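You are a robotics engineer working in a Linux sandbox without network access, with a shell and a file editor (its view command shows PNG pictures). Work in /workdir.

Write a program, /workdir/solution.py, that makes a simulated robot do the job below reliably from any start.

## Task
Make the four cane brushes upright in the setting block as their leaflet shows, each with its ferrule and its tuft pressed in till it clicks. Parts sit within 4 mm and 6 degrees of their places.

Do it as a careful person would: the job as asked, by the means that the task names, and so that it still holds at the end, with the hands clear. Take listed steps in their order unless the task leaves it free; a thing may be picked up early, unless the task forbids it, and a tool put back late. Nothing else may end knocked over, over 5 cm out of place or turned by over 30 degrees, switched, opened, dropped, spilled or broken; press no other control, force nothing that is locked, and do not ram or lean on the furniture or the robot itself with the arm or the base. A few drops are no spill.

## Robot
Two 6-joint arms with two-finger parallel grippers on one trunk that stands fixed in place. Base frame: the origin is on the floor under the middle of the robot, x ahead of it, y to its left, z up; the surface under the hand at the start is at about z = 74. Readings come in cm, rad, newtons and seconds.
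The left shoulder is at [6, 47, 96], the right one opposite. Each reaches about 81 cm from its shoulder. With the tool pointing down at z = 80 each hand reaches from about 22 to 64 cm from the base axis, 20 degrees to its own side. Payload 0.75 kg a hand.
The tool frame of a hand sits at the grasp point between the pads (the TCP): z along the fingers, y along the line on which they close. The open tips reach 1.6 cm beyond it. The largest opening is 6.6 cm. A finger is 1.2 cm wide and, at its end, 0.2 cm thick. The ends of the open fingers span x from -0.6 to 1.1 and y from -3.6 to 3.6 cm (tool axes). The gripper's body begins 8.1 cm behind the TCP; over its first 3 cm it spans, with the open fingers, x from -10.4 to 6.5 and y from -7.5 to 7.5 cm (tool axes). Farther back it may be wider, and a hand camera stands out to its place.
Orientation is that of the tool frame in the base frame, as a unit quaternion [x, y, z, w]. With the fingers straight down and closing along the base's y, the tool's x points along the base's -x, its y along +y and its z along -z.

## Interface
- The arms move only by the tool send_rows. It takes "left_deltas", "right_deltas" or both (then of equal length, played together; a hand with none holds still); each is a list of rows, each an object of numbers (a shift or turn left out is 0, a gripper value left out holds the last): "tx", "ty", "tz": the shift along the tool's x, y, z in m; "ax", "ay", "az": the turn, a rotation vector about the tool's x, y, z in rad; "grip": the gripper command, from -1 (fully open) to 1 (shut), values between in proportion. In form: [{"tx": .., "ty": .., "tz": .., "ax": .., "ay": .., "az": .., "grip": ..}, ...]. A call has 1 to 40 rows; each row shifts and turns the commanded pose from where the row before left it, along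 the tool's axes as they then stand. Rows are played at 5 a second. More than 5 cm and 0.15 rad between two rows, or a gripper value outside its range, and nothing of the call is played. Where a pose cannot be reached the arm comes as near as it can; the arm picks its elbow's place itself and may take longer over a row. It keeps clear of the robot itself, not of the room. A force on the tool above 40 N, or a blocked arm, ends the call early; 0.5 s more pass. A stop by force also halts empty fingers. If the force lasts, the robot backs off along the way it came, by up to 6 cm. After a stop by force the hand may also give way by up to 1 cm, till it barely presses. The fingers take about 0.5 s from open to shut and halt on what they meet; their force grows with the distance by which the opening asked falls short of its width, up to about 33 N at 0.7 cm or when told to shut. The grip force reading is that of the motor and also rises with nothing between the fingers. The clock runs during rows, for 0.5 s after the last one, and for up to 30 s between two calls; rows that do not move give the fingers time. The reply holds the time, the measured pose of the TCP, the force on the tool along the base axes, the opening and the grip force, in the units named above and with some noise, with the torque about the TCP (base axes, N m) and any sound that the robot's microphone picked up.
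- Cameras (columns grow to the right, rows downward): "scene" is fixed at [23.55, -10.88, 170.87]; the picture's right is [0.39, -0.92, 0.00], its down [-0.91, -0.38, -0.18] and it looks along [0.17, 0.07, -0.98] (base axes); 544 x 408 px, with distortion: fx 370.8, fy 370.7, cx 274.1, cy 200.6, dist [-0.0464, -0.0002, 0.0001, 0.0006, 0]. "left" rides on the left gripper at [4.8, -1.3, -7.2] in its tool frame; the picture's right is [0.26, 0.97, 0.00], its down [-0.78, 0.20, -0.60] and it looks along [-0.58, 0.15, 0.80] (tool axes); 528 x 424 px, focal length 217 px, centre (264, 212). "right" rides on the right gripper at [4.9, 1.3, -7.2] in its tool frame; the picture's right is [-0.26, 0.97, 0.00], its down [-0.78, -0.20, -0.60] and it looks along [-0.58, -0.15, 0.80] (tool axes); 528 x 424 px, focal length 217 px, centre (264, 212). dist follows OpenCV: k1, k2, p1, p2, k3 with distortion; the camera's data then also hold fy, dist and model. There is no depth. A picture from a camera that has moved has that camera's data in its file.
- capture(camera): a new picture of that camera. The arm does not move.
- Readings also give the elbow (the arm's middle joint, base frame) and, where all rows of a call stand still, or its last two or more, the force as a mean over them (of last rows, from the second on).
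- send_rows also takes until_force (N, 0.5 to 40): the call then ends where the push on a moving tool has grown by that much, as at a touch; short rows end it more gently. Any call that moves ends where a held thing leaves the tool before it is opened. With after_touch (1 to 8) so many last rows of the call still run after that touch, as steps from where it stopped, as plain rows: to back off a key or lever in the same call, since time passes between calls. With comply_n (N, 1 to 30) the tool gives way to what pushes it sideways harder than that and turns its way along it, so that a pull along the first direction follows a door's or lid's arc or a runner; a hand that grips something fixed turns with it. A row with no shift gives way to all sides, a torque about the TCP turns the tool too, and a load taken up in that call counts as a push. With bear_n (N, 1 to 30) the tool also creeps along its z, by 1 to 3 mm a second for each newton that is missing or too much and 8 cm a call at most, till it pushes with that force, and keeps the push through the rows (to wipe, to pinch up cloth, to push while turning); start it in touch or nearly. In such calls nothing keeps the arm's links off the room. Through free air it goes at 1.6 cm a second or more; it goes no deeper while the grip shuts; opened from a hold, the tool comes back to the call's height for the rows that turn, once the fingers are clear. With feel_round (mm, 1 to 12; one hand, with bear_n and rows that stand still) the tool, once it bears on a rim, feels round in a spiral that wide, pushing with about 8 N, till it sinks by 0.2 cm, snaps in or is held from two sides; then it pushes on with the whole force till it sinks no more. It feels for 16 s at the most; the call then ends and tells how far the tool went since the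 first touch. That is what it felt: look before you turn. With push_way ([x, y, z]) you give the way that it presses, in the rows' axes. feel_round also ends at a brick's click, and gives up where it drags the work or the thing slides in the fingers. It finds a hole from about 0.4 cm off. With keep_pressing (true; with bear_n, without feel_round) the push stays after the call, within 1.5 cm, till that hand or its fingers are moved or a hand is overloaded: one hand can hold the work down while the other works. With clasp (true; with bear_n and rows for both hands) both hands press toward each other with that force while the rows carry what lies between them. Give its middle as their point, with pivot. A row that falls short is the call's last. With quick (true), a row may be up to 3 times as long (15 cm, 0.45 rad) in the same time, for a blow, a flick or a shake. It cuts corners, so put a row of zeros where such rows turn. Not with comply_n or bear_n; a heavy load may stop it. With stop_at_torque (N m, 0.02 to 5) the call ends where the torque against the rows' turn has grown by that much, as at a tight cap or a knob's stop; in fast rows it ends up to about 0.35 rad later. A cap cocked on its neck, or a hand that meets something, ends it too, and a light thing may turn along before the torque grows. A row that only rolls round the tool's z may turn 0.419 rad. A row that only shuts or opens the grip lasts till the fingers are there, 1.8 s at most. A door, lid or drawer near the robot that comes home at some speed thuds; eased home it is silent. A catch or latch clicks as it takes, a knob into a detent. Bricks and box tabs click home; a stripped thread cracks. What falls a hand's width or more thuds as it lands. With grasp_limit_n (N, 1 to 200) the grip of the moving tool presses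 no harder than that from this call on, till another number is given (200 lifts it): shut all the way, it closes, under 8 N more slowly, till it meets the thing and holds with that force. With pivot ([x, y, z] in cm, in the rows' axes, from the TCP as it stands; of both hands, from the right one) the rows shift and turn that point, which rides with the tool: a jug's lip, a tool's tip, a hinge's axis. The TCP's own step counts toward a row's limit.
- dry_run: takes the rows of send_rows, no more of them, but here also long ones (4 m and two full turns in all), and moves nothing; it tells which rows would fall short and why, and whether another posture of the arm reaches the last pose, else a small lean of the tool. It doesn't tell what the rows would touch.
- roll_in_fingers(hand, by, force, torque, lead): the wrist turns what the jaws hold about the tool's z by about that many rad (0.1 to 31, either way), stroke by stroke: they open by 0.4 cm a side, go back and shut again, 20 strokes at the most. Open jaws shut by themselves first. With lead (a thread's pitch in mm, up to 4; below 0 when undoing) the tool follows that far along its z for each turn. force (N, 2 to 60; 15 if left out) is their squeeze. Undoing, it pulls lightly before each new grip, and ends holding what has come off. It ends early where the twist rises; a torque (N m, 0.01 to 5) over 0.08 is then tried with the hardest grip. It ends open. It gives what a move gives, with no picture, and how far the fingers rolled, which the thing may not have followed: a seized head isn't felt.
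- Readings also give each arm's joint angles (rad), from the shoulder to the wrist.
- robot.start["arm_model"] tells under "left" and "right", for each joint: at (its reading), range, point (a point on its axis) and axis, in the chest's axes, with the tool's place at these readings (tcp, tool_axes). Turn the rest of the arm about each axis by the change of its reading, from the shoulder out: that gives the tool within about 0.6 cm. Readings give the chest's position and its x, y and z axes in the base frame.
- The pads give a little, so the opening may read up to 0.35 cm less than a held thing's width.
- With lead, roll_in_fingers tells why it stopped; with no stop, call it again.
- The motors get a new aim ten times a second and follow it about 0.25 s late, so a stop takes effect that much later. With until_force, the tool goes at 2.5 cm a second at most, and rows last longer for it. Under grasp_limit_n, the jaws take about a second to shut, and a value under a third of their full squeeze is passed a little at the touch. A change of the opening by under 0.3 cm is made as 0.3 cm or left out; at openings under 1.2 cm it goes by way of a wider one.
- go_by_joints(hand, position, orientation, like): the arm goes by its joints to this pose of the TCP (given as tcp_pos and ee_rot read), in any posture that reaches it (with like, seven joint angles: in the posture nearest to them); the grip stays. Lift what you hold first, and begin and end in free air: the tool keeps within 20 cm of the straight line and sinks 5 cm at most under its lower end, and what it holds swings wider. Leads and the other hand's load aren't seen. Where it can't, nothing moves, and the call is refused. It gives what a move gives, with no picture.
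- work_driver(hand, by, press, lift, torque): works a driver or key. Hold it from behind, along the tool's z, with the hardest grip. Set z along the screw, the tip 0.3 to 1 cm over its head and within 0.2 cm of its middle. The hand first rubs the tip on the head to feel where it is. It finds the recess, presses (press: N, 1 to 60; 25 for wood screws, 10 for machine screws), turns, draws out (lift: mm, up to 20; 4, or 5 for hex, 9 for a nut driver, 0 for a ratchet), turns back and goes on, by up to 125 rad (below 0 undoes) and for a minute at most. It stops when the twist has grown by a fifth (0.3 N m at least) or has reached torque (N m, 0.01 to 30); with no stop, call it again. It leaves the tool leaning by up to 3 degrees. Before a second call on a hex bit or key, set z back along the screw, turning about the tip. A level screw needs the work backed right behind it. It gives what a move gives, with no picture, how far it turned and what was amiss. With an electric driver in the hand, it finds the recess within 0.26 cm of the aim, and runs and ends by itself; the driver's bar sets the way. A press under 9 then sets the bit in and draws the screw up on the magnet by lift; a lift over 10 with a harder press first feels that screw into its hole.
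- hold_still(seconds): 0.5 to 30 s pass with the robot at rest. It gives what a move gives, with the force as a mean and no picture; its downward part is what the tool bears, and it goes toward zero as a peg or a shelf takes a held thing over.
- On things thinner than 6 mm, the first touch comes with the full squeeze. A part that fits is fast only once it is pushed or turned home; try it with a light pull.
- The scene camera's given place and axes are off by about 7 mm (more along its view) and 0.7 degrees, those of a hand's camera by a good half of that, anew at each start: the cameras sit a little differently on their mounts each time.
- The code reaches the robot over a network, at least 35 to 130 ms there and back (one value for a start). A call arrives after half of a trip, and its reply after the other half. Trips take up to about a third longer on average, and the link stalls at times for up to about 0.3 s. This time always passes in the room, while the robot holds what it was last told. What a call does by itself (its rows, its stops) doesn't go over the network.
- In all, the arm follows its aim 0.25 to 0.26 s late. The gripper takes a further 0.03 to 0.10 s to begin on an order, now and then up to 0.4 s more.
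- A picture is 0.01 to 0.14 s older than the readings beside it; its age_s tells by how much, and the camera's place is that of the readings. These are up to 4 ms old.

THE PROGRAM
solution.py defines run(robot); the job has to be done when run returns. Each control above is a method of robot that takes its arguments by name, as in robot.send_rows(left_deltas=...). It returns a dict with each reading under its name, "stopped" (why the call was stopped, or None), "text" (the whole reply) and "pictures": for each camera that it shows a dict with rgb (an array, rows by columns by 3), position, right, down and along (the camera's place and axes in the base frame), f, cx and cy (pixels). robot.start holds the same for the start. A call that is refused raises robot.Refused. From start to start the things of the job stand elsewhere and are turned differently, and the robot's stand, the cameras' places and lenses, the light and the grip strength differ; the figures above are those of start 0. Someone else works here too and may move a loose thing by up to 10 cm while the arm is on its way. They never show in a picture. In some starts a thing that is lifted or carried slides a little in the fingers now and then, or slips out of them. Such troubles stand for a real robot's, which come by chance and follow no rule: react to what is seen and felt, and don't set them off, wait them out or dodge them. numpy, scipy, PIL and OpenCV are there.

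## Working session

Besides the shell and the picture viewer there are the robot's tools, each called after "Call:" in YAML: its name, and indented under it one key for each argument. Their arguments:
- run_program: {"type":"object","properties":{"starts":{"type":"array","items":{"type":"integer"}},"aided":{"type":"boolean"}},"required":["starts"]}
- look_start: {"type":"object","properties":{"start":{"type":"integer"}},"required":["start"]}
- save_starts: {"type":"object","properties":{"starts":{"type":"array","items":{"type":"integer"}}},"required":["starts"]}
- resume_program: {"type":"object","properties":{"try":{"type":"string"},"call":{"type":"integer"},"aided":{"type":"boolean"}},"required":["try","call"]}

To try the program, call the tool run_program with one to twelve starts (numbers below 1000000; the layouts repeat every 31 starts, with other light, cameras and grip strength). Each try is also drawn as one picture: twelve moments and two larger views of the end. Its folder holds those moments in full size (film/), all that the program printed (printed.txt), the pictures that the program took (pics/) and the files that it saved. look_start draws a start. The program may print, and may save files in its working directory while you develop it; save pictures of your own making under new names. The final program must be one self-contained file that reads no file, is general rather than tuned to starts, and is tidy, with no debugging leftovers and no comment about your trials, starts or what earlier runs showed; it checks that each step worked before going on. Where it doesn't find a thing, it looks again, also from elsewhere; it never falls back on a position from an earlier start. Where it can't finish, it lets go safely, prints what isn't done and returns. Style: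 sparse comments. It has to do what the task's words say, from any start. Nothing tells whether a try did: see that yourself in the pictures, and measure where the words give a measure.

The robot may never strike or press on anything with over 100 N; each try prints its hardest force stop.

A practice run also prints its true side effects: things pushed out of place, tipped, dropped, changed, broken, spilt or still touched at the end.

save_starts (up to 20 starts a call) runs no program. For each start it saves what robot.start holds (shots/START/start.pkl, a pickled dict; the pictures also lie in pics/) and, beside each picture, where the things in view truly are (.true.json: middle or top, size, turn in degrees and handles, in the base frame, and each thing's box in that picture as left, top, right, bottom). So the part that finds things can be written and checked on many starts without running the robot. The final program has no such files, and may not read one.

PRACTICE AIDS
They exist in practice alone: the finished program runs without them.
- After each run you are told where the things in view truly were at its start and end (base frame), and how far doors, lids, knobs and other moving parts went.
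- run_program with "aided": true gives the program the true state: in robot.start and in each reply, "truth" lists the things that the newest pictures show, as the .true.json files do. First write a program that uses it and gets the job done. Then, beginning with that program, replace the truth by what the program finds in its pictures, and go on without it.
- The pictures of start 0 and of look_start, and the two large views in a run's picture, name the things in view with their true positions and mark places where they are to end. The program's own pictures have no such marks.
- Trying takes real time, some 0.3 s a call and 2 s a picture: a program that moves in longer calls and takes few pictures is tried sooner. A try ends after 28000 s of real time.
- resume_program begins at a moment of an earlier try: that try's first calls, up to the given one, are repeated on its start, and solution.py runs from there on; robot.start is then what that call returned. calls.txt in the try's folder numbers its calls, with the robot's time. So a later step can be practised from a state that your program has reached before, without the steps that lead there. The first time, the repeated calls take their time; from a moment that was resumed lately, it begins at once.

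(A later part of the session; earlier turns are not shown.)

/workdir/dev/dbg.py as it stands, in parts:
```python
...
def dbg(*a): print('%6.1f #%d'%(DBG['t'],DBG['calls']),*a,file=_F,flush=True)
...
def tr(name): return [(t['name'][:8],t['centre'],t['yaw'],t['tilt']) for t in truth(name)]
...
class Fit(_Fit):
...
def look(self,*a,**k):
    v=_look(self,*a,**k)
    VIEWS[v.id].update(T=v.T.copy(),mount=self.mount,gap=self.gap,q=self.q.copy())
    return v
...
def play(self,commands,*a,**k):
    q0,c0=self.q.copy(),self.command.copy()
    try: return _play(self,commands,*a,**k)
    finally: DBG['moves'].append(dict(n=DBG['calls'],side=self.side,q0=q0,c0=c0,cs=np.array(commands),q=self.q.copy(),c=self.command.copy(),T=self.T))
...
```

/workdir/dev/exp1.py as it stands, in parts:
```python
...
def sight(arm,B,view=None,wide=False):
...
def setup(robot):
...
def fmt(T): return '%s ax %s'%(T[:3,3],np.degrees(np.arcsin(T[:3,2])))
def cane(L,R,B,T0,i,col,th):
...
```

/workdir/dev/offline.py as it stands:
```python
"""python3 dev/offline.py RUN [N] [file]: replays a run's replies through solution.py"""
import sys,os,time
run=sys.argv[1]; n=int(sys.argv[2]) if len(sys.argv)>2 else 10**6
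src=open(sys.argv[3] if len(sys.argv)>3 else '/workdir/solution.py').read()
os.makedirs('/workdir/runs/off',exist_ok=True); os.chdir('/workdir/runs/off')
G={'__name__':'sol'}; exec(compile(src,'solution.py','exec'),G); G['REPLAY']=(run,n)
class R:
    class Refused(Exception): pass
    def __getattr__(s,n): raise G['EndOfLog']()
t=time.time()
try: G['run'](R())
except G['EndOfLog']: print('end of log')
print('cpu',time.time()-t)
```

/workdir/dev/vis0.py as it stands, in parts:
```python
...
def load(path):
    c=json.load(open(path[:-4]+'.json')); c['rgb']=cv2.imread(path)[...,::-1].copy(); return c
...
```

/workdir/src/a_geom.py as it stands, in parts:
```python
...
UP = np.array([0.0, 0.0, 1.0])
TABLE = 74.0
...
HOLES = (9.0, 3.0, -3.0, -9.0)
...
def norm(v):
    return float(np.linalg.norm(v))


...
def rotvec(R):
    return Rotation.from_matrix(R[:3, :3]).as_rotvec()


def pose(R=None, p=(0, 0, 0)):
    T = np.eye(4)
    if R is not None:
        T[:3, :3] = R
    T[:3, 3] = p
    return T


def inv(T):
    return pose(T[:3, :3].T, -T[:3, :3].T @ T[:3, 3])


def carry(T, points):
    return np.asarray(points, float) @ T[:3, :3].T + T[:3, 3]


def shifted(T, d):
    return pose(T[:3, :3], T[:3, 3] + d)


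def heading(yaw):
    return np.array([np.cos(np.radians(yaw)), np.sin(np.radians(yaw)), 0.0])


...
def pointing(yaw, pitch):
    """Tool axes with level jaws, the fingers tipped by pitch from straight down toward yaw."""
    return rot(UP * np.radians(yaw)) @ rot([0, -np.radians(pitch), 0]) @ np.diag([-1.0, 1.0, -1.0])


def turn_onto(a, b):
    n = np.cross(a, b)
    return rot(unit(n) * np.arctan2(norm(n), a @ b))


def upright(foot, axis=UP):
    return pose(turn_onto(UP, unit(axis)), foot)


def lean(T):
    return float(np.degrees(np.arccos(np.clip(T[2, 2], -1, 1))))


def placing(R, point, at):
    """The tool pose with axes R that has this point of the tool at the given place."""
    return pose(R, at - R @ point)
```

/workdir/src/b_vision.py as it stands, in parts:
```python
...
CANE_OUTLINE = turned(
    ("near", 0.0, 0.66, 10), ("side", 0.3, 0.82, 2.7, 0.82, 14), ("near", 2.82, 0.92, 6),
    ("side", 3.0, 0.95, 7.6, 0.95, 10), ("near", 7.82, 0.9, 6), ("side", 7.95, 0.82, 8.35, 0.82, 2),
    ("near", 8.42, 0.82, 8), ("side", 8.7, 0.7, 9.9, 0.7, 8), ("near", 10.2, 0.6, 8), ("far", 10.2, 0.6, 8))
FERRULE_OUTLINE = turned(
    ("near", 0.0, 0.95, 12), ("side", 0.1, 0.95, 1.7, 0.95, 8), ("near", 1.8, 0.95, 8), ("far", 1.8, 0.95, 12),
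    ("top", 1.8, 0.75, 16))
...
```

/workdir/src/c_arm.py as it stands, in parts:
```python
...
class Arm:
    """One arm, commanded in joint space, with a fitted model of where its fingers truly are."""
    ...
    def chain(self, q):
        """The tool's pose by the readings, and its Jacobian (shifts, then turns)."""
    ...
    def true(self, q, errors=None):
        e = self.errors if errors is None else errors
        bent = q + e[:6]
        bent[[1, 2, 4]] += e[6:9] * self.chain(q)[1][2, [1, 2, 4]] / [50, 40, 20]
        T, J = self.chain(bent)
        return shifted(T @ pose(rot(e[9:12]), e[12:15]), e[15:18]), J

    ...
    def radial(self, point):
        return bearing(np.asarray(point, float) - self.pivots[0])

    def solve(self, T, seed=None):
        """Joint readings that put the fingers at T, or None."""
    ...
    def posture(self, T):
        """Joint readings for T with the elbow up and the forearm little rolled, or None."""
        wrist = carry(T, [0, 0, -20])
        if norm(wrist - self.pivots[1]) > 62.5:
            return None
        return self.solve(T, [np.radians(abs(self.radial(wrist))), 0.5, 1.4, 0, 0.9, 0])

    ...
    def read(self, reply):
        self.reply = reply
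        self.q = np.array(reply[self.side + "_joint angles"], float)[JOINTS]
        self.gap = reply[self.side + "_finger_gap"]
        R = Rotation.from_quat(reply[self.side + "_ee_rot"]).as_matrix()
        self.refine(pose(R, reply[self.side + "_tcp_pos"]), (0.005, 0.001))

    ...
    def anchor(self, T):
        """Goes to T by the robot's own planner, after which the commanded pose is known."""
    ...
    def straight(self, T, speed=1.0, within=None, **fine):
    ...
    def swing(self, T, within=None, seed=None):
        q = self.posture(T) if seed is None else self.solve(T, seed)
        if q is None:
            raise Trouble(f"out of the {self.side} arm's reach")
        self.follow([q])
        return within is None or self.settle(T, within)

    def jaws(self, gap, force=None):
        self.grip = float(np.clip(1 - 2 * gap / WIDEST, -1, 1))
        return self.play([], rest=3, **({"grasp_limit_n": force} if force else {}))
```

```bash
cd /workdir && cat > dev/exp2.py <<'E'
REPLAY=('007_start1',92)
KP=np.array([200,215,280,50,50,10.])
TIP=np.array([0.42,0,1.1])
def glide(a,d,step=0.4,rest=1):
    C=a.chain(a.command)[0]; n=int(norm(d)/step)+1; v=C[:3,:3].T@d/100/n
    r=a.robot.send_rows(**{a.side+'_deltas':[dict(tx=v[0],ty=v[1],tz=v[2],grip=a.grip)]*n+[{'grip':a.grip}]*rest}); a.read(r)
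    T=shifted(C,d); q=a.command.copy()
    for _ in range(5):
        at,J=a.chain(q); q+=np.linalg.solve(J,np.r_[T[:3,3]-at[:3,3],rotvec(T@inv(at))])
    a.command=q
def cone(a,G,point,hs,off=0.0):
    aim=carry(G,point); e=heading(a.radial(aim)); f=np.cross(UP,e); M=np.array([e,f,UP])
    for h in hs:
        k=max(h-off,0); want=aim+UP*h+k*(0.12*e-0.15*f); d=M@(want-carry(a.T,point))
        d=np.array([min(d[0],0.03),max(d[1],-0.03),min(d[2],0)])
        glide(a,d@M); dbg('cone',h,'err',M@(carry(a.T,point)-aim),'rot',rotvec(a.T@inv(G))@M.T*1000)
def above(a,G,point,h):
    aim=carry(G,point); e=heading(a.radial(aim)); f=np.cross(UP,e); u=UP+0.12*e-0.15*f
    a.straight(shifted(G,u*(h+2)+.2*e-.3*f)); a.straight(shifted(G,u*h),speed=.25)
def push(a,point,forces,name):
    c0=a.command.copy(); T0=a.T; q0=a.q.copy(); p0=carry(T0,point); e=heading(a.radial(p0)); M=np.array([e,np.cross(UP,e),UP])
    for F in forces:
        at,J=a.true(a.q); J[:3]+=np.cross(J[3:].T,carry(at,point)-at[:3,3]).T
        dz=carry(at,point)[2]-p0[2]; q=a.solve(shifted(T0,UP*dz))
        a.play([c0+q-q0+J[2]*-F/100/KP],speed=.3,rest=2)
        dbg('push',F,'d',M@(carry(a.T,point)-p0),'rot',(rotvec(a.T@inv(T0))@M.T*1000).round(),'F',(M@a.reply['right_ft_force']).round(),'lag',((a.command-a.q)*1000).round(),a.gap,tr(name))
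        if 'click' in a.reply['text']: break
    a.look()
    a.play([c0+a.q-q0],speed=.3,rest=1)
def near(name,p):
    return min(tr(name),key=lambda t:norm(np.array(t[1])-p))
def ferrule(R,B,T0,i,th,p):
    hole=carry(B,[0,HOLES[i],0]); F=upright(np.array([p[0],p[1]-.5,TABLE])); yaw=R.radial(F[:3,3])
    R.jaws(4.2)
    def grasp(F): return placing(pointing(yaw,th),TIP,carry(F,[0,0,1.05]))
    G=grasp(F); R.swing(shifted(G,UP*9)); R.straight(shifted(G,UP*4)); R.play([],rest=2); v=sight(R,B)
    f=Fit(v,FERRULE_OUTLINE,F,[.002,.002,.001,.6,.6,.1],search=5); F=f.T; dbg('fer',f.support,F[:3,3],f.error)
    G=grasp(F); above(R,G,TIP,2.2); cone(R,G,TIP,[1.2]); v=sight(R,B)
    f=Fit(v,FERRULE_OUTLINE,F,[.002,.002,.001,.3,.3,.1],search=3); F=f.T; dbg('fer',f.support,F[:3,3],f.error)
    G=grasp(F); cone(R,G,TIP,[.5,.1]);  v=R.look()
    f=Fit(v,FERRULE_OUTLINE,F,[.002,.002,.001,.3,.3,.1],search=3); F=f.T; dbg('fer',f.support,F[:3,3],f.error)
    held=inv(R.T)@F; R.jaws(0); dbg('gap',R.gap); R.look()
    R.straight(shifted(R.T,UP*12)); v=R.look()
    f=Fit(v,FERRULE_OUTLINE,R.T@held,[.03,.06,.03,.2,.2,.2],about=R.T@pose(None,TIP),search=3); held=inv(R.T)@f.T; dbg('inhand',f.support,f.x,f.error,held[:3,3],lean(f.T))
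    C=upright(hole-UP*2.2); yaw=R.radial(hole)
    def over(C):
        Rt=pointing(yaw,th); Rt=turn_onto(Rt@held[:3,2],UP)@Rt; return placing(Rt,held[:3,3],carry(C,[0,0,10.2]))
    R.swing(shifted(over(C),UP*6)); above(R,over(C),held[:3,3],2.5)
    for hs in ([1.6],[.9,.5],[.3]):
        cone(R,over(C),held[:3,3],hs,.4); v=R.look()
        f=Fit(v,CANE_OUTLINE,C,[.02,.02,.001,.15,.15,.15],search=3); C=f.T; dbg('cane',f.support,fmt(C),carry(C,[0,0,10.2]),f.error,tr('red'))
        f=Fit(v,FERRULE_OUTLINE,R.T@held,[.02,.04,.02,.1,.1,.1],about=R.T@pose(None,TIP)); held=inv(R.T)@f.T; dbg('inhand',f.support,f.x,f.error,fmt(f.T),near('ferrule',hole))
    for k in range(7):
        glide(R,-UP*.4); dbg(fmt(R.T@held),R.reply['right_ft_force'],((R.command-R.q)*1000).round(),near('ferrule',hole),tr('red'))
        if k in (1,3): R.look()
    R.look()
    push(R,held[:3,3],[4,8,12,16,20,24,28,32],'red'); dbg(near('ferrule',hole))
    R.jaws(4); R.look()
    R.straight(shifted(R.T,-heading(yaw)*3+UP*2)); R.look(); dbg(near('ferrule',hole)); R.straight(shifted(R.T,UP*6)); R.swing(pose(pointing(40,30),[40,-15,100]))
def run(robot):
    L,R,B,T0=setup(robot)
    cane(L,R,B,T0,0,'red',47)
    ferrule(R,B,T0,0,47,(53.2,-8.9))
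E
cat src/a_geom.py src/b_vision.py src/c_arm.py dev/exp1.py dev/exp2.py dev/dbg.py > solution.py; python3 dev/offline.py 007_start1 92
```

```text
end of log
cpu 5.017099380493164
```

Call:
resume_program:
  try: "007_start1"
  call: 92
  aided: true

```text
start 1: the program crashed; ended at 124 s after 6 calls; force stops 0; side effects: none; picture: runs/011_start1/film.png
truly, at the start (base frame, cm): red-bound cane middle [54.2, 15.3, 75.5], turned 168.0 degrees; copper ferrule middle [53.2, -8.9, 74.9], turned -62.0 degrees; blue-bound cane middle [45.3, 17.4, 75.5], turned 168.0 degrees; copper ferrule middle [44.2, -1.6, 74.9], turned -86.0 degrees; black-bound cane middle [58.7, 14.3, 75.5], turned 168.0 degrees; copper ferrule middle [43.7, -6.0, 74.9], turned -92.0 degrees; white-bound cane middle [49.7, 16.4, 75.5], turned 168.0 degrees; copper ferrule middle [53.5, -18.0, 74.9], turned -64.0 degrees; flax tuft middle [47.5, -28.2, 79.0], turned -80.0 degrees; iris leaf tuft middle [37.2, -30.1, 79.0], turned -80.0 degrees; pine needle tuft middle [52.6, -27.3, 79.0], turned -80.0 degrees; coconut fibre tuft middle [42.4, -29.1, 79.0], turned -80.0 degrees; tuft holder middle [44.9, -28.7, 75.1], turned -80.0 degrees; black thumb nut middle [45.2, -46.1, 74.8], turned -90.0 degrees; cane rest middle [51.8, 15.9, 74.6], turned -103.0 degrees; black thumb nut middle [50.8, -46.1, 74.8], turned -90.0 degrees
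truly, at the end (base frame, cm): red-bound cane middle [60.7, 1.0, 79.7], turned -69.0 degrees; copper ferrule middle [53.2, -8.9, 74.9], turned -62.0 degrees; blue-bound cane middle [45.3, 17.4, 75.5], turned 168.0 degrees; copper ferrule middle [44.2, -1.6, 74.9], turned -86.0 degrees; black-bound cane middle [58.7, 14.3, 75.5], turned 168.0 degrees; copper ferrule middle [43.7, -6.0, 74.9], turned -92.0 degrees; white-bound cane middle [49.8, 16.4, 75.5], turned 168.0 degrees; flax tuft middle [47.5, -28.2, 79.0], turned -80.0 degrees; iris leaf tuft middle [37.2, -30.1, 79.0], turned -80.0 degrees; pine needle tuft middle [52.6, -27.3, 79.0], turned -80.0 degrees; coconut fibre tuft middle [42.4, -29.1, 79.0], turned -80.0 degrees; tuft holder middle [44.9, -28.7, 75.1], turned -80.0 degrees; cane rest middle [51.8, 15.9, 74.6], turned -103.0 degrees; cane brush leaflet middle [81.2, -12.7, 87.3], turned -99.0 degrees; black thumb nut middle [50.8, -46.1, 74.8], turned -90.0 degrees; black thumb nut middle [45.2, -46.1, 74.8], turned -90.0 degrees
Traceback (most recent call last):
  File "solution.py", line 757, in run
    try: _run(tap)
         ~~~~^^^^^
  File "solution.py", line 690, in run
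    ferrule(R,B,T0,0,47,(53.2,-8.9))
    ~~~~~~~^^^^^^^^^^^^^^^^^^^^^^^^^
  File "solution.py", line 665, in ferrule
    G=grasp(F); above(R,G,TIP,2.2); cone(R,G,TIP,[1.2]); v=sight(R,B)
                ~~~~~^^^^^^^^^^^^^
  File "solution.py", line 646, in above
    a.straight(shifted(G,u*(h+2)+.2*e-.3*f)); a.straight(shifted(G,u*h),speed=.25)
                                              ~~~~~~~~~~^^^^^^^^^^^^^^^^^^^^^^^^^^
  File "solution.py", line 532, in straight
    raise Trouble(f"out of the {self.side} arm's reach")
<run_path>.Trouble: out of the right arm's reach
```

```bash
cd /workdir && sed -n '/#89/,$p' runs/011_start1/dbg.txt | cut -c1-250; cat runs/011_start1/printed.txt
```

```text
 103.0 #89 [('red-boun', [60.7, 1.0, 79.7], -69.0, 0)]
 119.6 #97 block right sup 0.77 n 153 [-0.   -0.01 -0.07] [-0.1   0.21  0.04]
 119.6 #97 fer 0.6772476620207419 [53.29 -9.15 73.86] [0.   0.   0.   0.05 0.04 0.04]
Traceback (most recent call last):
  File "solution.py", line 757, in run
    try: _run(tap)
         ~~~~^^^^^
  File "solution.py", line 690, in run
    ferrule(R,B,T0,0,47,(53.2,-8.9))
    ~~~~~~~^^^^^^^^^^^^^^^^^^^^^^^^^
  File "solution.py", line 665, in ferrule
    G=grasp(F); above(R,G,TIP,2.2); cone(R,G,TIP,[1.2]); v=sight(R,B)
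                ~~~~~^^^^^^^^^^^^^
  File "solution.py", line 646, in above
    a.straight(shifted(G,u*(h+2)+.2*e-.3*f)); a.straight(shifted(G,u*h),speed=.25)
                                              ~~~~~~~~~~^^^^^^^^^^^^^^^^^^^^^^^^^^
  File "solution.py", line 532, in straight
    raise Trouble(f"out of the {self.side} arm's reach")
<run_path>.Trouble: out of the right arm's reach
```

```bash
cd /workdir && cat > dev/lib.py <<'E'
import pickle,numpy as np,glob,json
exec(open('/workdir/src/a_geom.py').read()+open('/workdir/src/b_vision.py').read()+open('/workdir/src/c_arm.py').read())
np.set_printoptions(precision=2,suppress=True,linewidth=220)
class Rb:
    def __init__(s,n=1): s.start=pickle.load(open('/workdir/shots/%d/start.pkl'%n,'rb'))
E
python3 - <<'E'
exec(open('/workdir/dev/lib.py').read())
A=Arm(Rb(),'right'); A.limits=A.limits+[-1,1]*np.array([0,1,0,0,0,0])[:,None]
for z in (75.05,77.1,83.7,85.7):
  print('z',z)
  for d in (40,45,50,55,60,62.5,65,68.5,72.4,74):
    row=[]
    for th in (0,15,25,35,42,47,52):
        p=A.pivots[0]+heading(30)*d; p[2]=z
        q=A.posture(placing(pointing(30,th),np.array([.42,0,1.1]),p))
        row.append('      -        ' if q is None else '%5.2f%5.2f%5.2f'%tuple(q[[1,2,4]]))
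    print('%4.1f'%d,' | '.join(row))
import collections
D=[];TD=[]
for n in range(31):
    t=json.load(open(glob.glob('/workdir/shots/%d/pics/*scene.true.json'%n)[0])); t=t if isinstance(t,list) else t.get('things',t)
    D.append(sorted(round(float(np.hypot(x['centre'][0]-6,x['centre'][1]+47))) for x in t if 'ferrule' in x['name']))
print(D)
E
```

```text
z 75.05
40.0  0.54 1.88 0.72 |  0.45 2.11 0.33 |  0.42 2.24 0.04 |  0.43 2.36-0.26 |  0.47 2.42-0.48 |  0.51 2.46-0.65 |  0.56 2.49-0.82
45.0  0.66 1.64 0.84 |  0.55 1.90 0.44 |  0.51 2.04 0.15 |  0.51 2.17-0.14 |  0.53 2.24-0.36 |  0.56 2.28-0.51 |  0.59 2.31-0.67
50.0  0.79 1.37 0.98 |  0.66 1.66 0.56 |  0.61 1.83 0.27 |  0.59 1.96-0.03 |  0.60 2.04-0.23 |  0.62 2.09-0.39 |  0.65 2.13-0.54
55.0  0.96 1.03 1.15 |  0.79 1.40 0.69 |  0.72 1.59 0.40 |  0.69 1.74 0.10 |  0.69 1.83-0.11 |  0.70 1.88-0.26 |  0.72 1.92-0.41
60.0  1.30 0.34 1.50 |  0.95 1.06 0.86 |  0.86 1.30 0.54 |  0.81 1.49 0.24 |  0.79 1.59 0.03 |  0.80 1.65-0.12 |  0.81 1.70-0.27
62.5       -         |  1.06 0.84 0.98 |  0.94 1.14 0.63 |  0.88 1.34 0.31 |  0.86 1.45 0.10 |  0.85 1.52-0.05 |  0.86 1.57-0.20
65.0       -         |  1.24 0.48 1.16 |  1.04 0.93 0.73 |  0.95 1.18 0.40 |  0.92 1.31 0.18 |  0.91 1.38 0.03 |  0.92 1.44-0.12
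68.5       -         |       -         |  1.27 0.47 0.97 |  1.09 0.90 0.54 |  1.04 1.07 0.31 |  1.02 1.16 0.15 |  1.01 1.23-0.00
72.4       -         |       -         |       -         |       -         |  1.22 0.68 0.51 |  1.17 0.82 0.32 |  1.15 0.93 0.16
74.0       -         |       -         |       -         |       -         |  1.38 0.35 0.68 |  1.27 0.62 0.43 |  1.23 0.76 0.25
z 77.1
40.0  0.49 1.87 0.78 |  0.39 2.11 0.39 |  0.35 2.24 0.11 |  0.36 2.37-0.19 |  0.39 2.44-0.41 |  0.42 2.48-0.58 |  0.47 2.51-0.75
45.0  0.61 1.64 0.89 |  0.50 1.90 0.49 |  0.45 2.04 0.21 |  0.44 2.17-0.09 |  0.46 2.25-0.30 |  0.48 2.29-0.46 |  0.52 2.33-0.61
50.0  0.75 1.37 1.02 |  0.62 1.66 0.60 |  0.56 1.83 0.32 |  0.54 1.97 0.03 |  0.54 2.05-0.18 |  0.56 2.10-0.34 |  0.58 2.14-0.49
55.0  0.93 1.02 1.19 |  0.75 1.40 0.73 |  0.68 1.59 0.44 |  0.64 1.75 0.14 |  0.64 1.84-0.06 |  0.64 1.89-0.21 |  0.66 1.94-0.36
60.0       -         |  0.92 1.06 0.90 |  0.82 1.31 0.58 |  0.76 1.49 0.28 |  0.75 1.60 0.07 |  0.75 1.66-0.08 |  0.75 1.71-0.23
62.5       -         |  1.03 0.84 1.01 |  0.90 1.14 0.67 |  0.83 1.35 0.35 |  0.81 1.46 0.14 |  0.80 1.53-0.01 |  0.81 1.59-0.16
65.0       -         |  1.21 0.48 1.19 |  1.00 0.94 0.77 |  0.91 1.19 0.43 |  0.88 1.32 0.21 |  0.87 1.39 0.06 |  0.87 1.45-0.09
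68.5       -         |       -         |  1.23 0.48 1.00 |  1.05 0.91 0.58 |  0.99 1.08 0.34 |  0.97 1.17 0.18 |  0.96 1.24 0.03
72.4       -         |       -         |       -         |       -         |  1.18 0.70 0.53 |  1.13 0.84 0.35 |  1.10 0.95 0.18
74.0       -         |       -         |       -         |       -         |  1.33 0.40 0.69 |  1.22 0.65 0.45 |  1.18 0.79 0.27
z 83.7
40.0  0.35 1.83 0.96 |  0.22 2.07 0.59 |  0.16 2.21 0.33 |  0.13 2.35 0.05 |  0.14 2.43-0.16 |  0.16 2.49-0.32 |  0.19 2.53-0.49
45.0  0.49 1.60 1.05 |  0.35 1.86 0.67 |  0.29 2.02 0.40 |  0.25 2.16 0.12 |  0.25 2.25-0.09 |  0.26 2.30-0.24 |  0.28 2.35-0.40
50.0  0.64 1.33 1.17 |  0.49 1.63 0.76 |  0.42 1.80 0.49 |  0.37 1.96 0.20 |  0.36 2.05-0.00 |  0.37 2.11-0.15 |  0.38 2.16-0.30
55.0  0.84 0.97 1.34 |  0.64 1.36 0.88 |  0.55 1.56 0.59 |  0.50 1.73 0.30 |  0.48 1.83 0.10 |  0.48 1.90-0.05 |  0.48 1.95-0.20
60.0       -         |  0.82 1.02 1.04 |  0.71 1.28 0.72 |  0.63 1.48 0.42 |  0.61 1.59 0.21 |  0.60 1.67 0.06 |  0.60 1.73-0.09
62.5       -         |  0.95 0.78 1.16 |  0.80 1.11 0.80 |  0.71 1.33 0.49 |  0.67 1.46 0.27 |  0.66 1.54 0.12 |  0.66 1.60-0.03
65.0       -         |       -         |  0.91 0.90 0.90 |  0.79 1.17 0.56 |  0.75 1.32 0.34 |  0.73 1.40 0.19 |  0.72 1.47 0.04
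68.5       -         |       -         |  1.18 0.36 1.17 |  0.94 0.89 0.70 |  0.87 1.07 0.46 |  0.84 1.18 0.30 |  0.83 1.26 0.14
72.4       -         |       -         |       -         |       -         |  1.07 0.69 0.65 |  1.01 0.85 0.46 |  0.97 0.97 0.29
74.0       -         |       -         |       -         |       -         |  1.22 0.38 0.80 |  1.10 0.67 0.55 |  1.05 0.82 0.37
z 85.7
40.0  0.32 1.81 1.01 |  0.18 2.05 0.65 |  0.11 2.20 0.40 |  0.07 2.33 0.12 |  0.07 2.42-0.08 |  0.08 2.48-0.24 |  0.11 2.53-0.40
45.0  0.46 1.58 1.11 |  0.31 1.84 0.73 |  0.24 2.00 0.46 |  0.20 2.14 0.19 |  0.19 2.24-0.02 |  0.20 2.29-0.17 |  0.21 2.35-0.32
50.0  0.62 1.30 1.22 |  0.45 1.61 0.82 |  0.38 1.79 0.54 |  0.33 1.94 0.26 |  0.31 2.04 0.06 |  0.31 2.10-0.09 |  0.32 2.15-0.24
55.0  0.82 0.94 1.39 |  0.61 1.34 0.93 |  0.52 1.54 0.64 |  0.46 1.72 0.35 |  0.44 1.82 0.15 |  0.43 1.89 0.00 |  0.43 1.95-0.15
60.0       -         |  0.80 0.99 1.09 |  0.68 1.26 0.77 |  0.60 1.46 0.47 |  0.57 1.58 0.26 |  0.56 1.66 0.11 |  0.55 1.72-0.04
62.5       -         |  0.93 0.74 1.21 |  0.77 1.08 0.85 |  0.68 1.32 0.53 |  0.64 1.45 0.32 |  0.62 1.53 0.17 |  0.62 1.60 0.02
65.0       -         |       -         |  0.88 0.87 0.95 |  0.77 1.16 0.61 |  0.72 1.30 0.39 |  0.70 1.39 0.23 |  0.68 1.47 0.08
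68.5       -         |       -         |       -         |  0.92 0.87 0.75 |  0.84 1.06 0.50 |  0.81 1.17 0.34 |  0.79 1.26 0.18
72.4       -         |       -         |       -         |       -         |  1.04 0.67 0.69 |  0.98 0.84 0.50 |  0.94 0.97 0.33
74.0       -         |       -         |       -         |       -         |       -         |  1.08 0.65 0.60 |  1.02 0.81 0.40
[[53, 53, 58, 61], [56, 56, 59, 61], [52, 55, 64, 69], [52, 55, 60, 65], [51, 57, 58, 58], [54, 60, 62, 69], [51, 58, 63, 69], [58, 60, 64, 69], [55, 59, 60, 64], [53, 56, 60, 67], [52, 56, 62, 65], [60, 63, 66, 67], [52, 53, 59], [53, 59, 62, 62], [53, 56, 62, 68], [56, 56, 62, 66], [53, 59, 60, 64], [54, 56, 61, 64], [51, 51, 64, 68], [59, 61, 63, 67], [48, 56, 59, 62], [52, 52, 54, 59], [51, 60, 60, 65], [51, 55, 59, 61], [51, 59], [51, 51, 60, 67], [56, 59, 63, 64], [52, 56, 60, 64], [55, 55, 63, 79], [57, 58, 61, 68], [51, 59, 61, 68]]
```

```bash
cd /workdir && sed -i 's/yaw=R.radial(F\[:3,3\])$/yaw=R.radial(F[:3,3])+30/' dev/exp2.py && cat src/a_geom.py src/b_vision.py src/c_arm.py dev/exp1.py dev/exp2.py dev/dbg.py > solution.py; grep -n "+30" dev/exp2.py
```

```text
33:    hole=carry(B,[0,HOLES[i],0]); F=upright(np.array([p[0],p[1]-.5,TABLE])); yaw=R.radial(F[:3,3])+30
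```

Call:
resume_program:
  try: "007_start1"
  call: 92
  aided: true

```text
start 1: the program crashed; ended at 159 s after 41 calls; force stops 1, the hardest at 41 N; side effects: cane flax is still touched; ferrule is still touched; picture: runs/012_start1/film.png
truly, at the start (base frame, cm): red-bound cane middle [54.2, 15.3, 75.5], turned 168.0 degrees; copper ferrule middle [53.2, -8.9, 74.9], turned -62.0 degrees; blue-bound cane middle [45.3, 17.4, 75.5], turned 168.0 degrees; copper ferrule middle [44.2, -1.6, 74.9], turned -86.0 degrees; black-bound cane middle [58.7, 14.3, 75.5], turned 168.0 degrees; copper ferrule middle [43.7, -6.0, 74.9], turned -92.0 degrees; white-bound cane middle [49.7, 16.4, 75.5], turned 168.0 degrees; copper ferrule middle [53.5, -18.0, 74.9], turned -64.0 degrees; flax tuft middle [47.5, -28.2, 79.0], turned -80.0 degrees; iris leaf tuft middle [37.2, -30.1, 79.0], turned -80.0 degrees; pine needle tuft middle [52.6, -27.3, 79.0], turned -80.0 degrees; coconut fibre tuft middle [42.4, -29.1, 79.0], turned -80.0 degrees; tuft holder middle [44.9, -28.7, 75.1], turned -80.0 degrees; black thumb nut middle [45.2, -46.1, 74.8], turned -90.0 degrees; cane rest middle [51.8, 15.9, 74.6], turned -103.0 degrees; black thumb nut middle [50.8, -46.1, 74.8], turned -90.0 degrees
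truly, at the end (base frame, cm): red-bound cane middle [61.0, 1.2, 79.7], turned -57.0 degrees; copper ferrule middle [59.2, 0.2, 79.9], turned -90.0 degrees; blue-bound cane middle [45.3, 17.4, 75.5], turned 168.0 degrees; copper ferrule middle [44.2, -1.6, 74.9], turned -86.0 degrees; black-bound cane middle [58.7, 14.3, 75.5], turned 168.0 degrees; copper ferrule middle [43.7, -6.0, 74.9], turned -92.0 degrees; white-bound cane middle [49.8, 16.4, 75.5], turned 168.0 degrees; flax tuft middle [47.5, -28.2, 79.0], turned -80.0 degrees; iris leaf tuft middle [37.2, -30.1, 79.0], turned -80.0 degrees; pine needle tuft middle [52.6, -27.3, 79.0], turned -80.0 degrees; coconut fibre tuft middle [42.4, -29.1, 79.0], turned -80.0 degrees; cane rest middle [51.8, 15.9, 74.6], turned -103.0 degrees; cane brush leaflet middle [81.2, -12.7, 87.3], turned -99.0 degrees; tuft holder middle [44.9, -28.7, 75.1], turned -80.0 degrees
Traceback (most recent call last):
  File "solution.py", line 757, in run
    try: _run(tap)
         ~~~~^^^^^
  File "solution.py", line 690, in run
    ferrule(R,B,T0,0,47,(53.2,-8.9))
    ~~~~~~~^^^^^^^^^^^^^^^^^^^^^^^^^
  File "solution.py", line 684, in ferrule
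    push(R,held[:3,3],[4,8,12,16,20,24,28,32],'red'); dbg(near('ferrule',hole))
    ~~~~^^^^^^^^^^^^^^^^^^^^^^^^^^^^^^^^^^^^^^^^^^^^
  File "solution.py", line 652, in push
    a.play([c0+q-q0+J[2]*-F/100/KP],speed=.3,rest=2)
    ~~~~~~^^^^^^^^^^^^^^^^^^^^^^^^^^^^^^^^^^^^^^^^^^
  File "solution.py", line 751, in play
    try: return _play(self,commands,*a,**k)
                ~~~~~^^^^^^^^^^^^^^^^^^^^^^
  File "solution.py", line 482, in play
    raise Trouble(f"the {self.side} arm was stopped: {reply['stopped']}")
<run_path>.Trouble: the right arm was stopped: stopped in row 8 (right hand): the force on the tool passed its limit at 41 N (the readings are from after the stop); the commanded pose is now the measured one
```

```bash
cd /workdir && sed -n '/#89/,$p' runs/012_start1/dbg.txt | cut -c1-250; cat runs/012_start1/printed.txt
```

```text
 103.0 #89 [('red-boun', [60.7, 1.0, 79.7], -69.0, 0)]
 118.9 #97 block right sup 0.72 n 137 [ 0.24 -0.13  0.17] [0.01 0.03 0.06]
 118.9 #97 fer 0.5182804062435558 [53.27 -9.16 73.84] [0.   0.   0.   0.03 0.06 0.04]
 123.7 #100 cone 1.2 err [ 0.1  -0.15  1.17] rot [-1.16  5.3  -4.89]
 123.7 #101 block right sup 0.58 n 90 [-0.01 -0.06  0.08] [-0.03  0.01  0.01]
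 123.7 #101 fer 0.6409205344981093 [53.26 -9.13 73.91] [0.   0.   0.   0.03 0.06 0.03]
 125.4 #102 cone 0.5 err [ 0.08 -0.04  0.65] rot [-1.44  3.65 -4.11]
 126.6 #103 cone 0.1 err [-0.07  0.02 -0.02] rot [ 0.27  4.22 -2.37]
 126.6 #104 fer 0.642341497792308 [53.28 -9.15 73.96] [0.   0.   0.   0.03 0.06 0.02]
 128.1 #105 gap 1.74
 130.2 #108 inhand 0.6441324368352392 [ 0.    0.07 -0.   -0.11 -0.02  0.02] [0.03 0.02 0.02 0.05 0.05 0.09] [ 0.93 -0.12  1.82] 4.384964606548236
 137.5 #112 cone 1.6 err [ 0.16 -0.16  1.64] rot [-4.71  9.23 -0.5 ]
 137.5 #113 cane 0.4767650081210606 [60.71  0.48 74.62] ax [ 0.56  0.4  89.31] [60.81  0.55 84.81] [0.01 0.01 0.   0.1  0.07 0.04] [('red-boun', [60.7, 1.0, 79.7], -69.0, 0)]
 137.5 #113 inhand 0.5941792321227088 [ 0.    0.   -0.    0.    0.02 -0.01] [0.02 0.03 0.02 0.04 0.05 0.07] [60.85  0.46 86.38] ax [ 0.28  0.73 89.22] ('copper f', [60.5, 0.8, 87.3], -90.0, 3)
 138.9 #114 cone 0.9 err [ 0.13 -0.08  1.79] rot [-6.53  1.37 -0.98]
 140.5 #115 cone 0.5 err [ 0.17 -0.07  1.4 ] rot [ -6.41 -11.5   -1.24]
 140.5 #116 cane 0.5021873631274919 [60.63  0.44 74.63] ax [ 0.72  0.45 89.15] [60.76  0.53 84.82] [0.01 0.01 0.   0.09 0.06 0.04] [('red-boun', [60.7, 1.0, 79.7], -69.0, 0)]
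 140.5 #116 inhand 0.6811163983049862 [-0.   -0.01  0.   -0.01  0.04  0.  ] [0.02 0.03 0.02 0.04 0.05 0.07] [60.9   0.62 86.14] ax [-0.95 -0.41 88.96] ('copper f', [60.6, 0.9, 87.1], -90.0, 4)
 142.1 #117 cone 0.3 err [-0.01  0.05  0.53] rot [ -2.3  -20.41  -1.48]
 142.1 #118 cane 0.5309050847173552 [60.54  0.44 74.67] ax [ 1.02  0.13 88.97] [60.72  0.46 84.87] [0.01 0.01 0.   0.09 0.07 0.03] [('red-boun', [60.7, 1.0, 79.7], -69.0, 0)]
 142.1 #118 inhand 0.7319621973599159 [-0.   -0.01  0.   -0.01  0.01  0.  ] [0.02 0.03 0.02 0.04 0.05 0.07] [60.69  0.52 85.31] ax [-1.16 -0.9  88.53] ('copper f', [60.4, 0.8, 86.2], -90.0, 4)
 143.6 #119 [60.67  0.59 85.16] ax [-1.4  -1.   88.28] [5.7, 4.2, 1.4] [  4. -18.   5.   9. -15.  -6.] ('copper f', [60.3, 0.8, 86.0], -90.0, 5) [('red-boun', [60.7, 1.0, 79.7], -69.0, 0)]
 144.8 #120 [60.68  0.63 85.02] ax [-1.5  -1.16 88.1 ] [1.2, -0.4, 3.3] [  4. -15.   6.   9. -16.  -8.] ('copper f', [60.3, 0.9, 85.9], -90.0, 5) [('red-boun', [60.7, 1.0, 79.7], -69.0, 0)]
 146.0 #122 [60.75  0.69 84.82] ax [-1.66 -1.5  87.76] [1.0, 1.9, 3.4] [  4. -14.   7.   6. -13.  -7.] ('copper f', [60.4, 1.0, 85.7], -90.0, 5) [('red-boun', [60.7, 1.0, 79.7], -69.0, 0)]
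 147.2 #123 [60.78  0.79 84.81] ax [-2.08 -1.75 87.28] [4.1, 2.3, 5.2] [ 3. -9.  6.  9. -9. -9.] ('copper f', [60.4, 1.0, 85.7], -90.0, 6) [('red-boun', [60.8, 1.1, 79.7], -69.0, 1)]
 148.5 #125 [60.86  0.84 84.82] ax [-2.37 -1.98 86.91] [-1.6, -2.2, 6.5] [  3.  -4.   8.  11.  -8. -11.] ('copper f', [60.5, 1.1, 85.7], -90.0, 6) [('red-boun', [60.8, 1.1, 79.7], -69.0, 1)]
 149.7 #126 [60.96  0.94 84.82] ax [-2.86 -2.26 86.36] [2.1, 1.8, 7.7] [  3.  -1.  10.  13.  -4. -10.] ('copper f', [60.6, 1.2, 85.7], -90.0, 6) [('red-boun', [60.8, 1.1, 79.7], -68.0, 2)]
 150.9 #127 [60.99  1.   84.81] ax [-3.1  -2.58 85.97] [-4.6, -4.1, 9.7] [ 3.  5.  8. 10. -1. -8.] ('copper f', [60.6, 1.2, 85.7], -90.0, 7) [('red-boun', [60.8, 1.1, 79.7], -68.0, 2)]
 152.3 #129 push 4 d [ 0.07 -0.    0.02] rot [-4. -4.  4.] F [-5. -1. 14.] lag [ 4. 18. 12.  5. 18.  2.] 1.74 [('red-boun', [60.8, 1.2, 79.7], -68.0, 3)]
 153.7 #130 push 8 d [ 0.05 -0.   -0.01] rot [-5. -2.  5.] F [ 2. -1. 18.] lag [ 4. 31. 19.  5. 30.  3.] 1.74 [('red-boun', [60.8, 1.2, 79.7], -68.0, 3)]
 155.1 #131 push 12 d [ 0.02 -0.23 -0.03] rot [-10.   1.   2.] F [ 9. -1. 20.] lag [ 5. 45. 27. 20. 38. -8.] 1.74 [('red-boun', [60.9, 1.1, 79.7], -67.0, 3)]
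 156.5 #132 push 16 d [-2.92  0.07 -7.62] rot [ -0. 164.   1.] F [2. 0. 1.] lag [  2.  -9.  -9.  13.   0. -11.] 1.26 [('red-boun', [60.7, 1.0, 79.7], -56.0, 0)]
 158.5 #133 TEXT send_rows ['stops so far: 1, the hardest at 41 N', 'stopped in row 8 (right hand): the force on the tool passed its limit at 41 N (the readings are from after the stop); the commanded pose is now the measured one']
Traceback (most recent call last):
  File "solution.py", line 757, in run
    try: _run(tap)
         ~~~~^^^^^
  File "solution.py", line 690, in run
    ferrule(R,B,T0,0,47,(53.2,-8.9))
    ~~~~~~~^^^^^^^^^^^^^^^^^^^^^^^^^
  File "solution.py", line 684, in ferrule
    push(R,held[:3,3],[4,8,12,16,20,24,28,32],'red'); dbg(near('ferrule',hole))
    ~~~~^^^^^^^^^^^^^^^^^^^^^^^^^^^^^^^^^^^^^^^^^^^^
  File "solution.py", line 652, in push
    a.play([c0+q-q0+J[2]*-F/100/KP],speed=.3,rest=2)
    ~~~~~~^^^^^^^^^^^^^^^^^^^^^^^^^^^^^^^^^^^^^^^^^^
  File "solution.py", line 751, in play
    try: return _play(self,commands,*a,**k)
                ~~~~~^^^^^^^^^^^^^^^^^^^^^^
  File "solution.py", line 482, in play
    raise Trouble(f"the {self.side} arm was stopped: {reply['stopped']}")
<run_path>.Trouble: the right arm was stopped: stopped in row 8 (right hand): the force on the tool passed its limit at 41 N (the readings are from after the stop); the commanded pose is now the measured one
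```

```bash
cd /workdir && python3 dev/show.py 012_start1 101 104 106 108 113 118 121 128 -s 3 -c 4 -k 200,130,330,320
```

```text
(no output)
```

View /workdir/v/m.png

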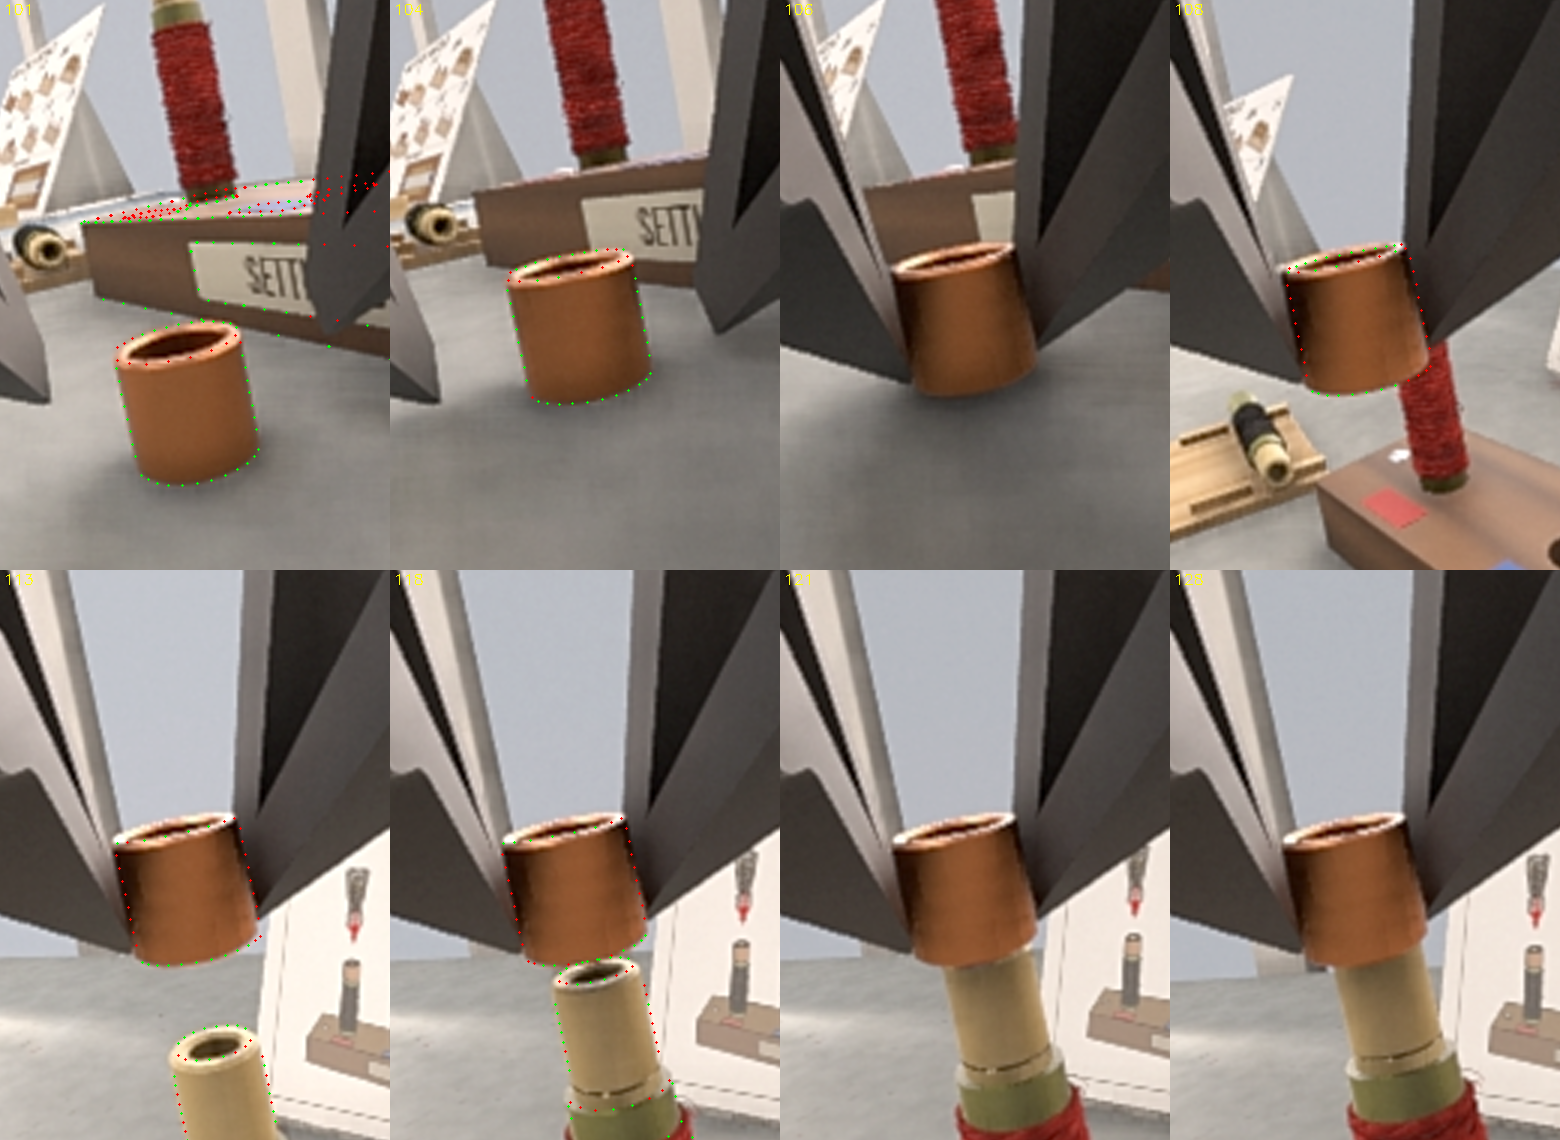

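```bash
cd /workdir && cat > dev/exp3.py <<'E'
KP=np.array([200,215,280,50,50,10.])
def run(robot):
    R=Arm(robot,'right'); R.jaws(0); D=[]
    tip=np.array([.7,0,1.65]); rng=np.random.default_rng(0)
    for p,dy,th in (((60.3,-2,76.8),0,42),((60.3,-8,76.8),35,35),((60.3,-14,76.8),-30,25)):
        p=np.array(p); G=placing(pointing(R.radial(p)+dy,th),tip,p)
        R.anchor(shifted(G,UP*6)); c=R.command.copy()
        for k in range(30):
            R.play([R.solve(shifted(R.chain(R.command)[0],-UP*.5),R.command)],speed=.2,rest=1)
            if R.reply['right_ft_force'][2]>7.5: break
        c0=R.command.copy(); at,J=R.chain(R.q); J[:3]+=np.cross(J[3:].T,carry(at,tip)-at[:3,3]).T; dbg(k,R.q,carry(at,tip))
        for k in range(22):
            F=np.array([rng.uniform(-4,4),rng.uniform(-4,4),rng.uniform(4,20)]) if k>1 else np.array([0,0,6.*k+6])
            R.play([c0-F@J[:3]/100/KP],speed=.3,rest=3)
            D.append((R.q.copy(),R.command.copy(),R.reply['right_mean force'],F)); dbg(F,R.reply['right_mean force'],((R.command-R.q)*1000).round(),carry(R.T,tip))
        R.play([c0,c],speed=.5)
    pickle.dump(D,open('D.pkl','wb'))
E
cat src/a_geom.py src/b_vision.py src/c_arm.py dev/exp3.py dev/dbg.py > solution.py
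python3 - <<'E'
import json,glob,numpy as np
S={}
for n in range(31):
    for f in glob.glob('/workdir/shots/%d/pics/*.true.json'%n):
        t=json.load(open(f)); t=t if isinstance(t,list) else t.get('things',t)
        for x in t: S.setdefault(x['name'],{})[(n,tuple(x['centre']))]=x
for k,v in S.items():
    c=np.array([x['centre'] for x in v.values()]); x=list(v.values())[0]
    print(k,len(v),x['size'],c.min(0),c.max(0),x.get('foot_top_z'))
print([(n,c[:2],x['yaw']) for (n,c),x in S['cane brush leaflet'].items()])
E
```

```text
red-bound cane 31 [1.9, 1.9, 10.2] [45.4 11.3 75.5] [60.2 20.3 75.5] [74.3, 76.7]
copper ferrule 121 [1.9, 1.9, 1.8] [ 41.6 -27.3  74.9] [60.1 10.8 74.9] [74.0, 75.8]
blue-bound cane 31 [1.9, 1.9, 10.2] [36.4  9.1 75.5] [51.  20.9 75.5] [74.3, 76.7]
black-bound cane 31 [1.9, 1.9, 10.2] [49.5  8.6 75.5] [64.8 21.8 75.5] [74.3, 76.7]
white-bound cane 31 [1.9, 1.9, 10.2] [40.9 10.7 75.5] [55.6 19.4 75.5] [74.3, 76.7]
flax tuft 31 [2.8, 2.8, 8.5] [ 44.8 -36.5  79. ] [ 66.3 -22.6  79. ] [74.8, 83.3]
iris leaf tuft 31 [2.8, 2.8, 8.5] [ 35.1 -37.2  79. ] [ 56.2 -22.8  79. ] [74.8, 83.3]
pine needle tuft 31 [2.8, 2.8, 8.5] [ 49.7 -39.1  79. ] [ 71.3 -21.6  79. ] [74.8, 83.3]
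coconut fibre tuft 31 [2.8, 2.8, 8.5] [ 39.9 -34.9  79. ] [ 61.2 -23.7  79. ] [74.8, 83.3]
cane rest 28 [10.0, 19.0, 1.2] [43.  11.3 74.6] [54.5 19.5 74.6] [74.0, 75.2]
tuft holder 26 [4.4, 21.0, 2.2] [ 42.4 -33.8  75.1] [ 59.4 -23.2  75.1] [74.0, 76.2]
black thumb nut 36 [2.4, 2.4, 1.6] [ 45.2 -51.5  74.8] [ 50.8 -46.1  74.8] [74.0, 75.6]
brass bearing block 10 [1.5, 2.6, 2.2] [ 44.9 -68.   75.1] [ 50.7 -57.   75.1] [74.0, 76.2]
cane brush leaflet 1 [42.0, 19.3, 26.5] [79.9 -7.6 87.3] [79.9 -7.6 87.3] [74.0, 100.5]
[(24, (79.9, -7.6), -88.0)]
```

Call:
run_program:
  starts: [1]
  aided: true

```text
start 1: the program ran to its end; ended at 163 s after 107 calls; force stops 0; side effects: none; picture: runs/013_start1/film.png
truly, at the start (base frame, cm): red-bound cane middle [54.2, 15.3, 75.5], turned 168.0 degrees; copper ferrule middle [53.2, -8.9, 74.9], turned -62.0 degrees; blue-bound cane middle [45.3, 17.4, 75.5], turned 168.0 degrees; copper ferrule middle [44.2, -1.6, 74.9], turned -86.0 degrees; black-bound cane middle [58.7, 14.3, 75.5], turned 168.0 degrees; copper ferrule middle [43.7, -6.0, 74.9], turned -92.0 degrees; white-bound cane middle [49.7, 16.4, 75.5], turned 168.0 degrees; copper ferrule middle [53.5, -18.0, 74.9], turned -64.0 degrees; flax tuft middle [47.5, -28.2, 79.0], turned -80.0 degrees; iris leaf tuft middle [37.2, -30.1, 79.0], turned -80.0 degrees; pine needle tuft middle [52.6, -27.3, 79.0], turned -80.0 degrees; coconut fibre tuft middle [42.4, -29.1, 79.0], turned -80.0 degrees; tuft holder middle [44.9, -28.7, 75.1], turned -80.0 degrees; black thumb nut middle [45.2, -46.1, 74.8], turned -90.0 degrees; cane rest middle [51.8, 15.9, 74.6], turned -103.0 degrees; black thumb nut middle [50.8, -46.1, 74.8], turned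 -90.0 degrees
truly, at the end (base frame, cm): red-bound cane middle [54.2, 15.3, 75.5], turned 168.0 degrees; copper ferrule middle [53.2, -8.9, 74.9], turned -62.0 degrees; blue-bound cane middle [45.3, 17.4, 75.5], turned 168.0 degrees; copper ferrule middle [44.2, -1.6, 74.9], turned -86.0 degrees; black-bound cane middle [58.7, 14.3, 75.5], turned 168.0 degrees; copper ferrule middle [43.7, -6.0, 74.9], turned -92.0 degrees; white-bound cane middle [49.7, 16.4, 75.5], turned 168.0 degrees; copper ferrule middle [53.5, -18.0, 74.9], turned -64.0 degrees; flax tuft middle [47.5, -28.2, 79.0], turned -80.0 degrees; iris leaf tuft middle [37.2, -30.1, 79.0], turned -80.0 degrees; coconut fibre tuft middle [42.4, -29.1, 79.0], turned -80.0 degrees; cane brush leaflet middle [81.2, -12.7, 87.3], turned -99.0 degrees; tuft holder middle [44.9, -28.7, 75.1], turned -80.0 degrees; cane rest middle [51.8, 15.9, 74.6], turned -103.0 degrees; black thumb nut middle [50.8, -46.1, 74.8], turned -90.0 degrees; black thumb nut middle [45.2, -46.1, 74.8], turned -90.0 degrees
```

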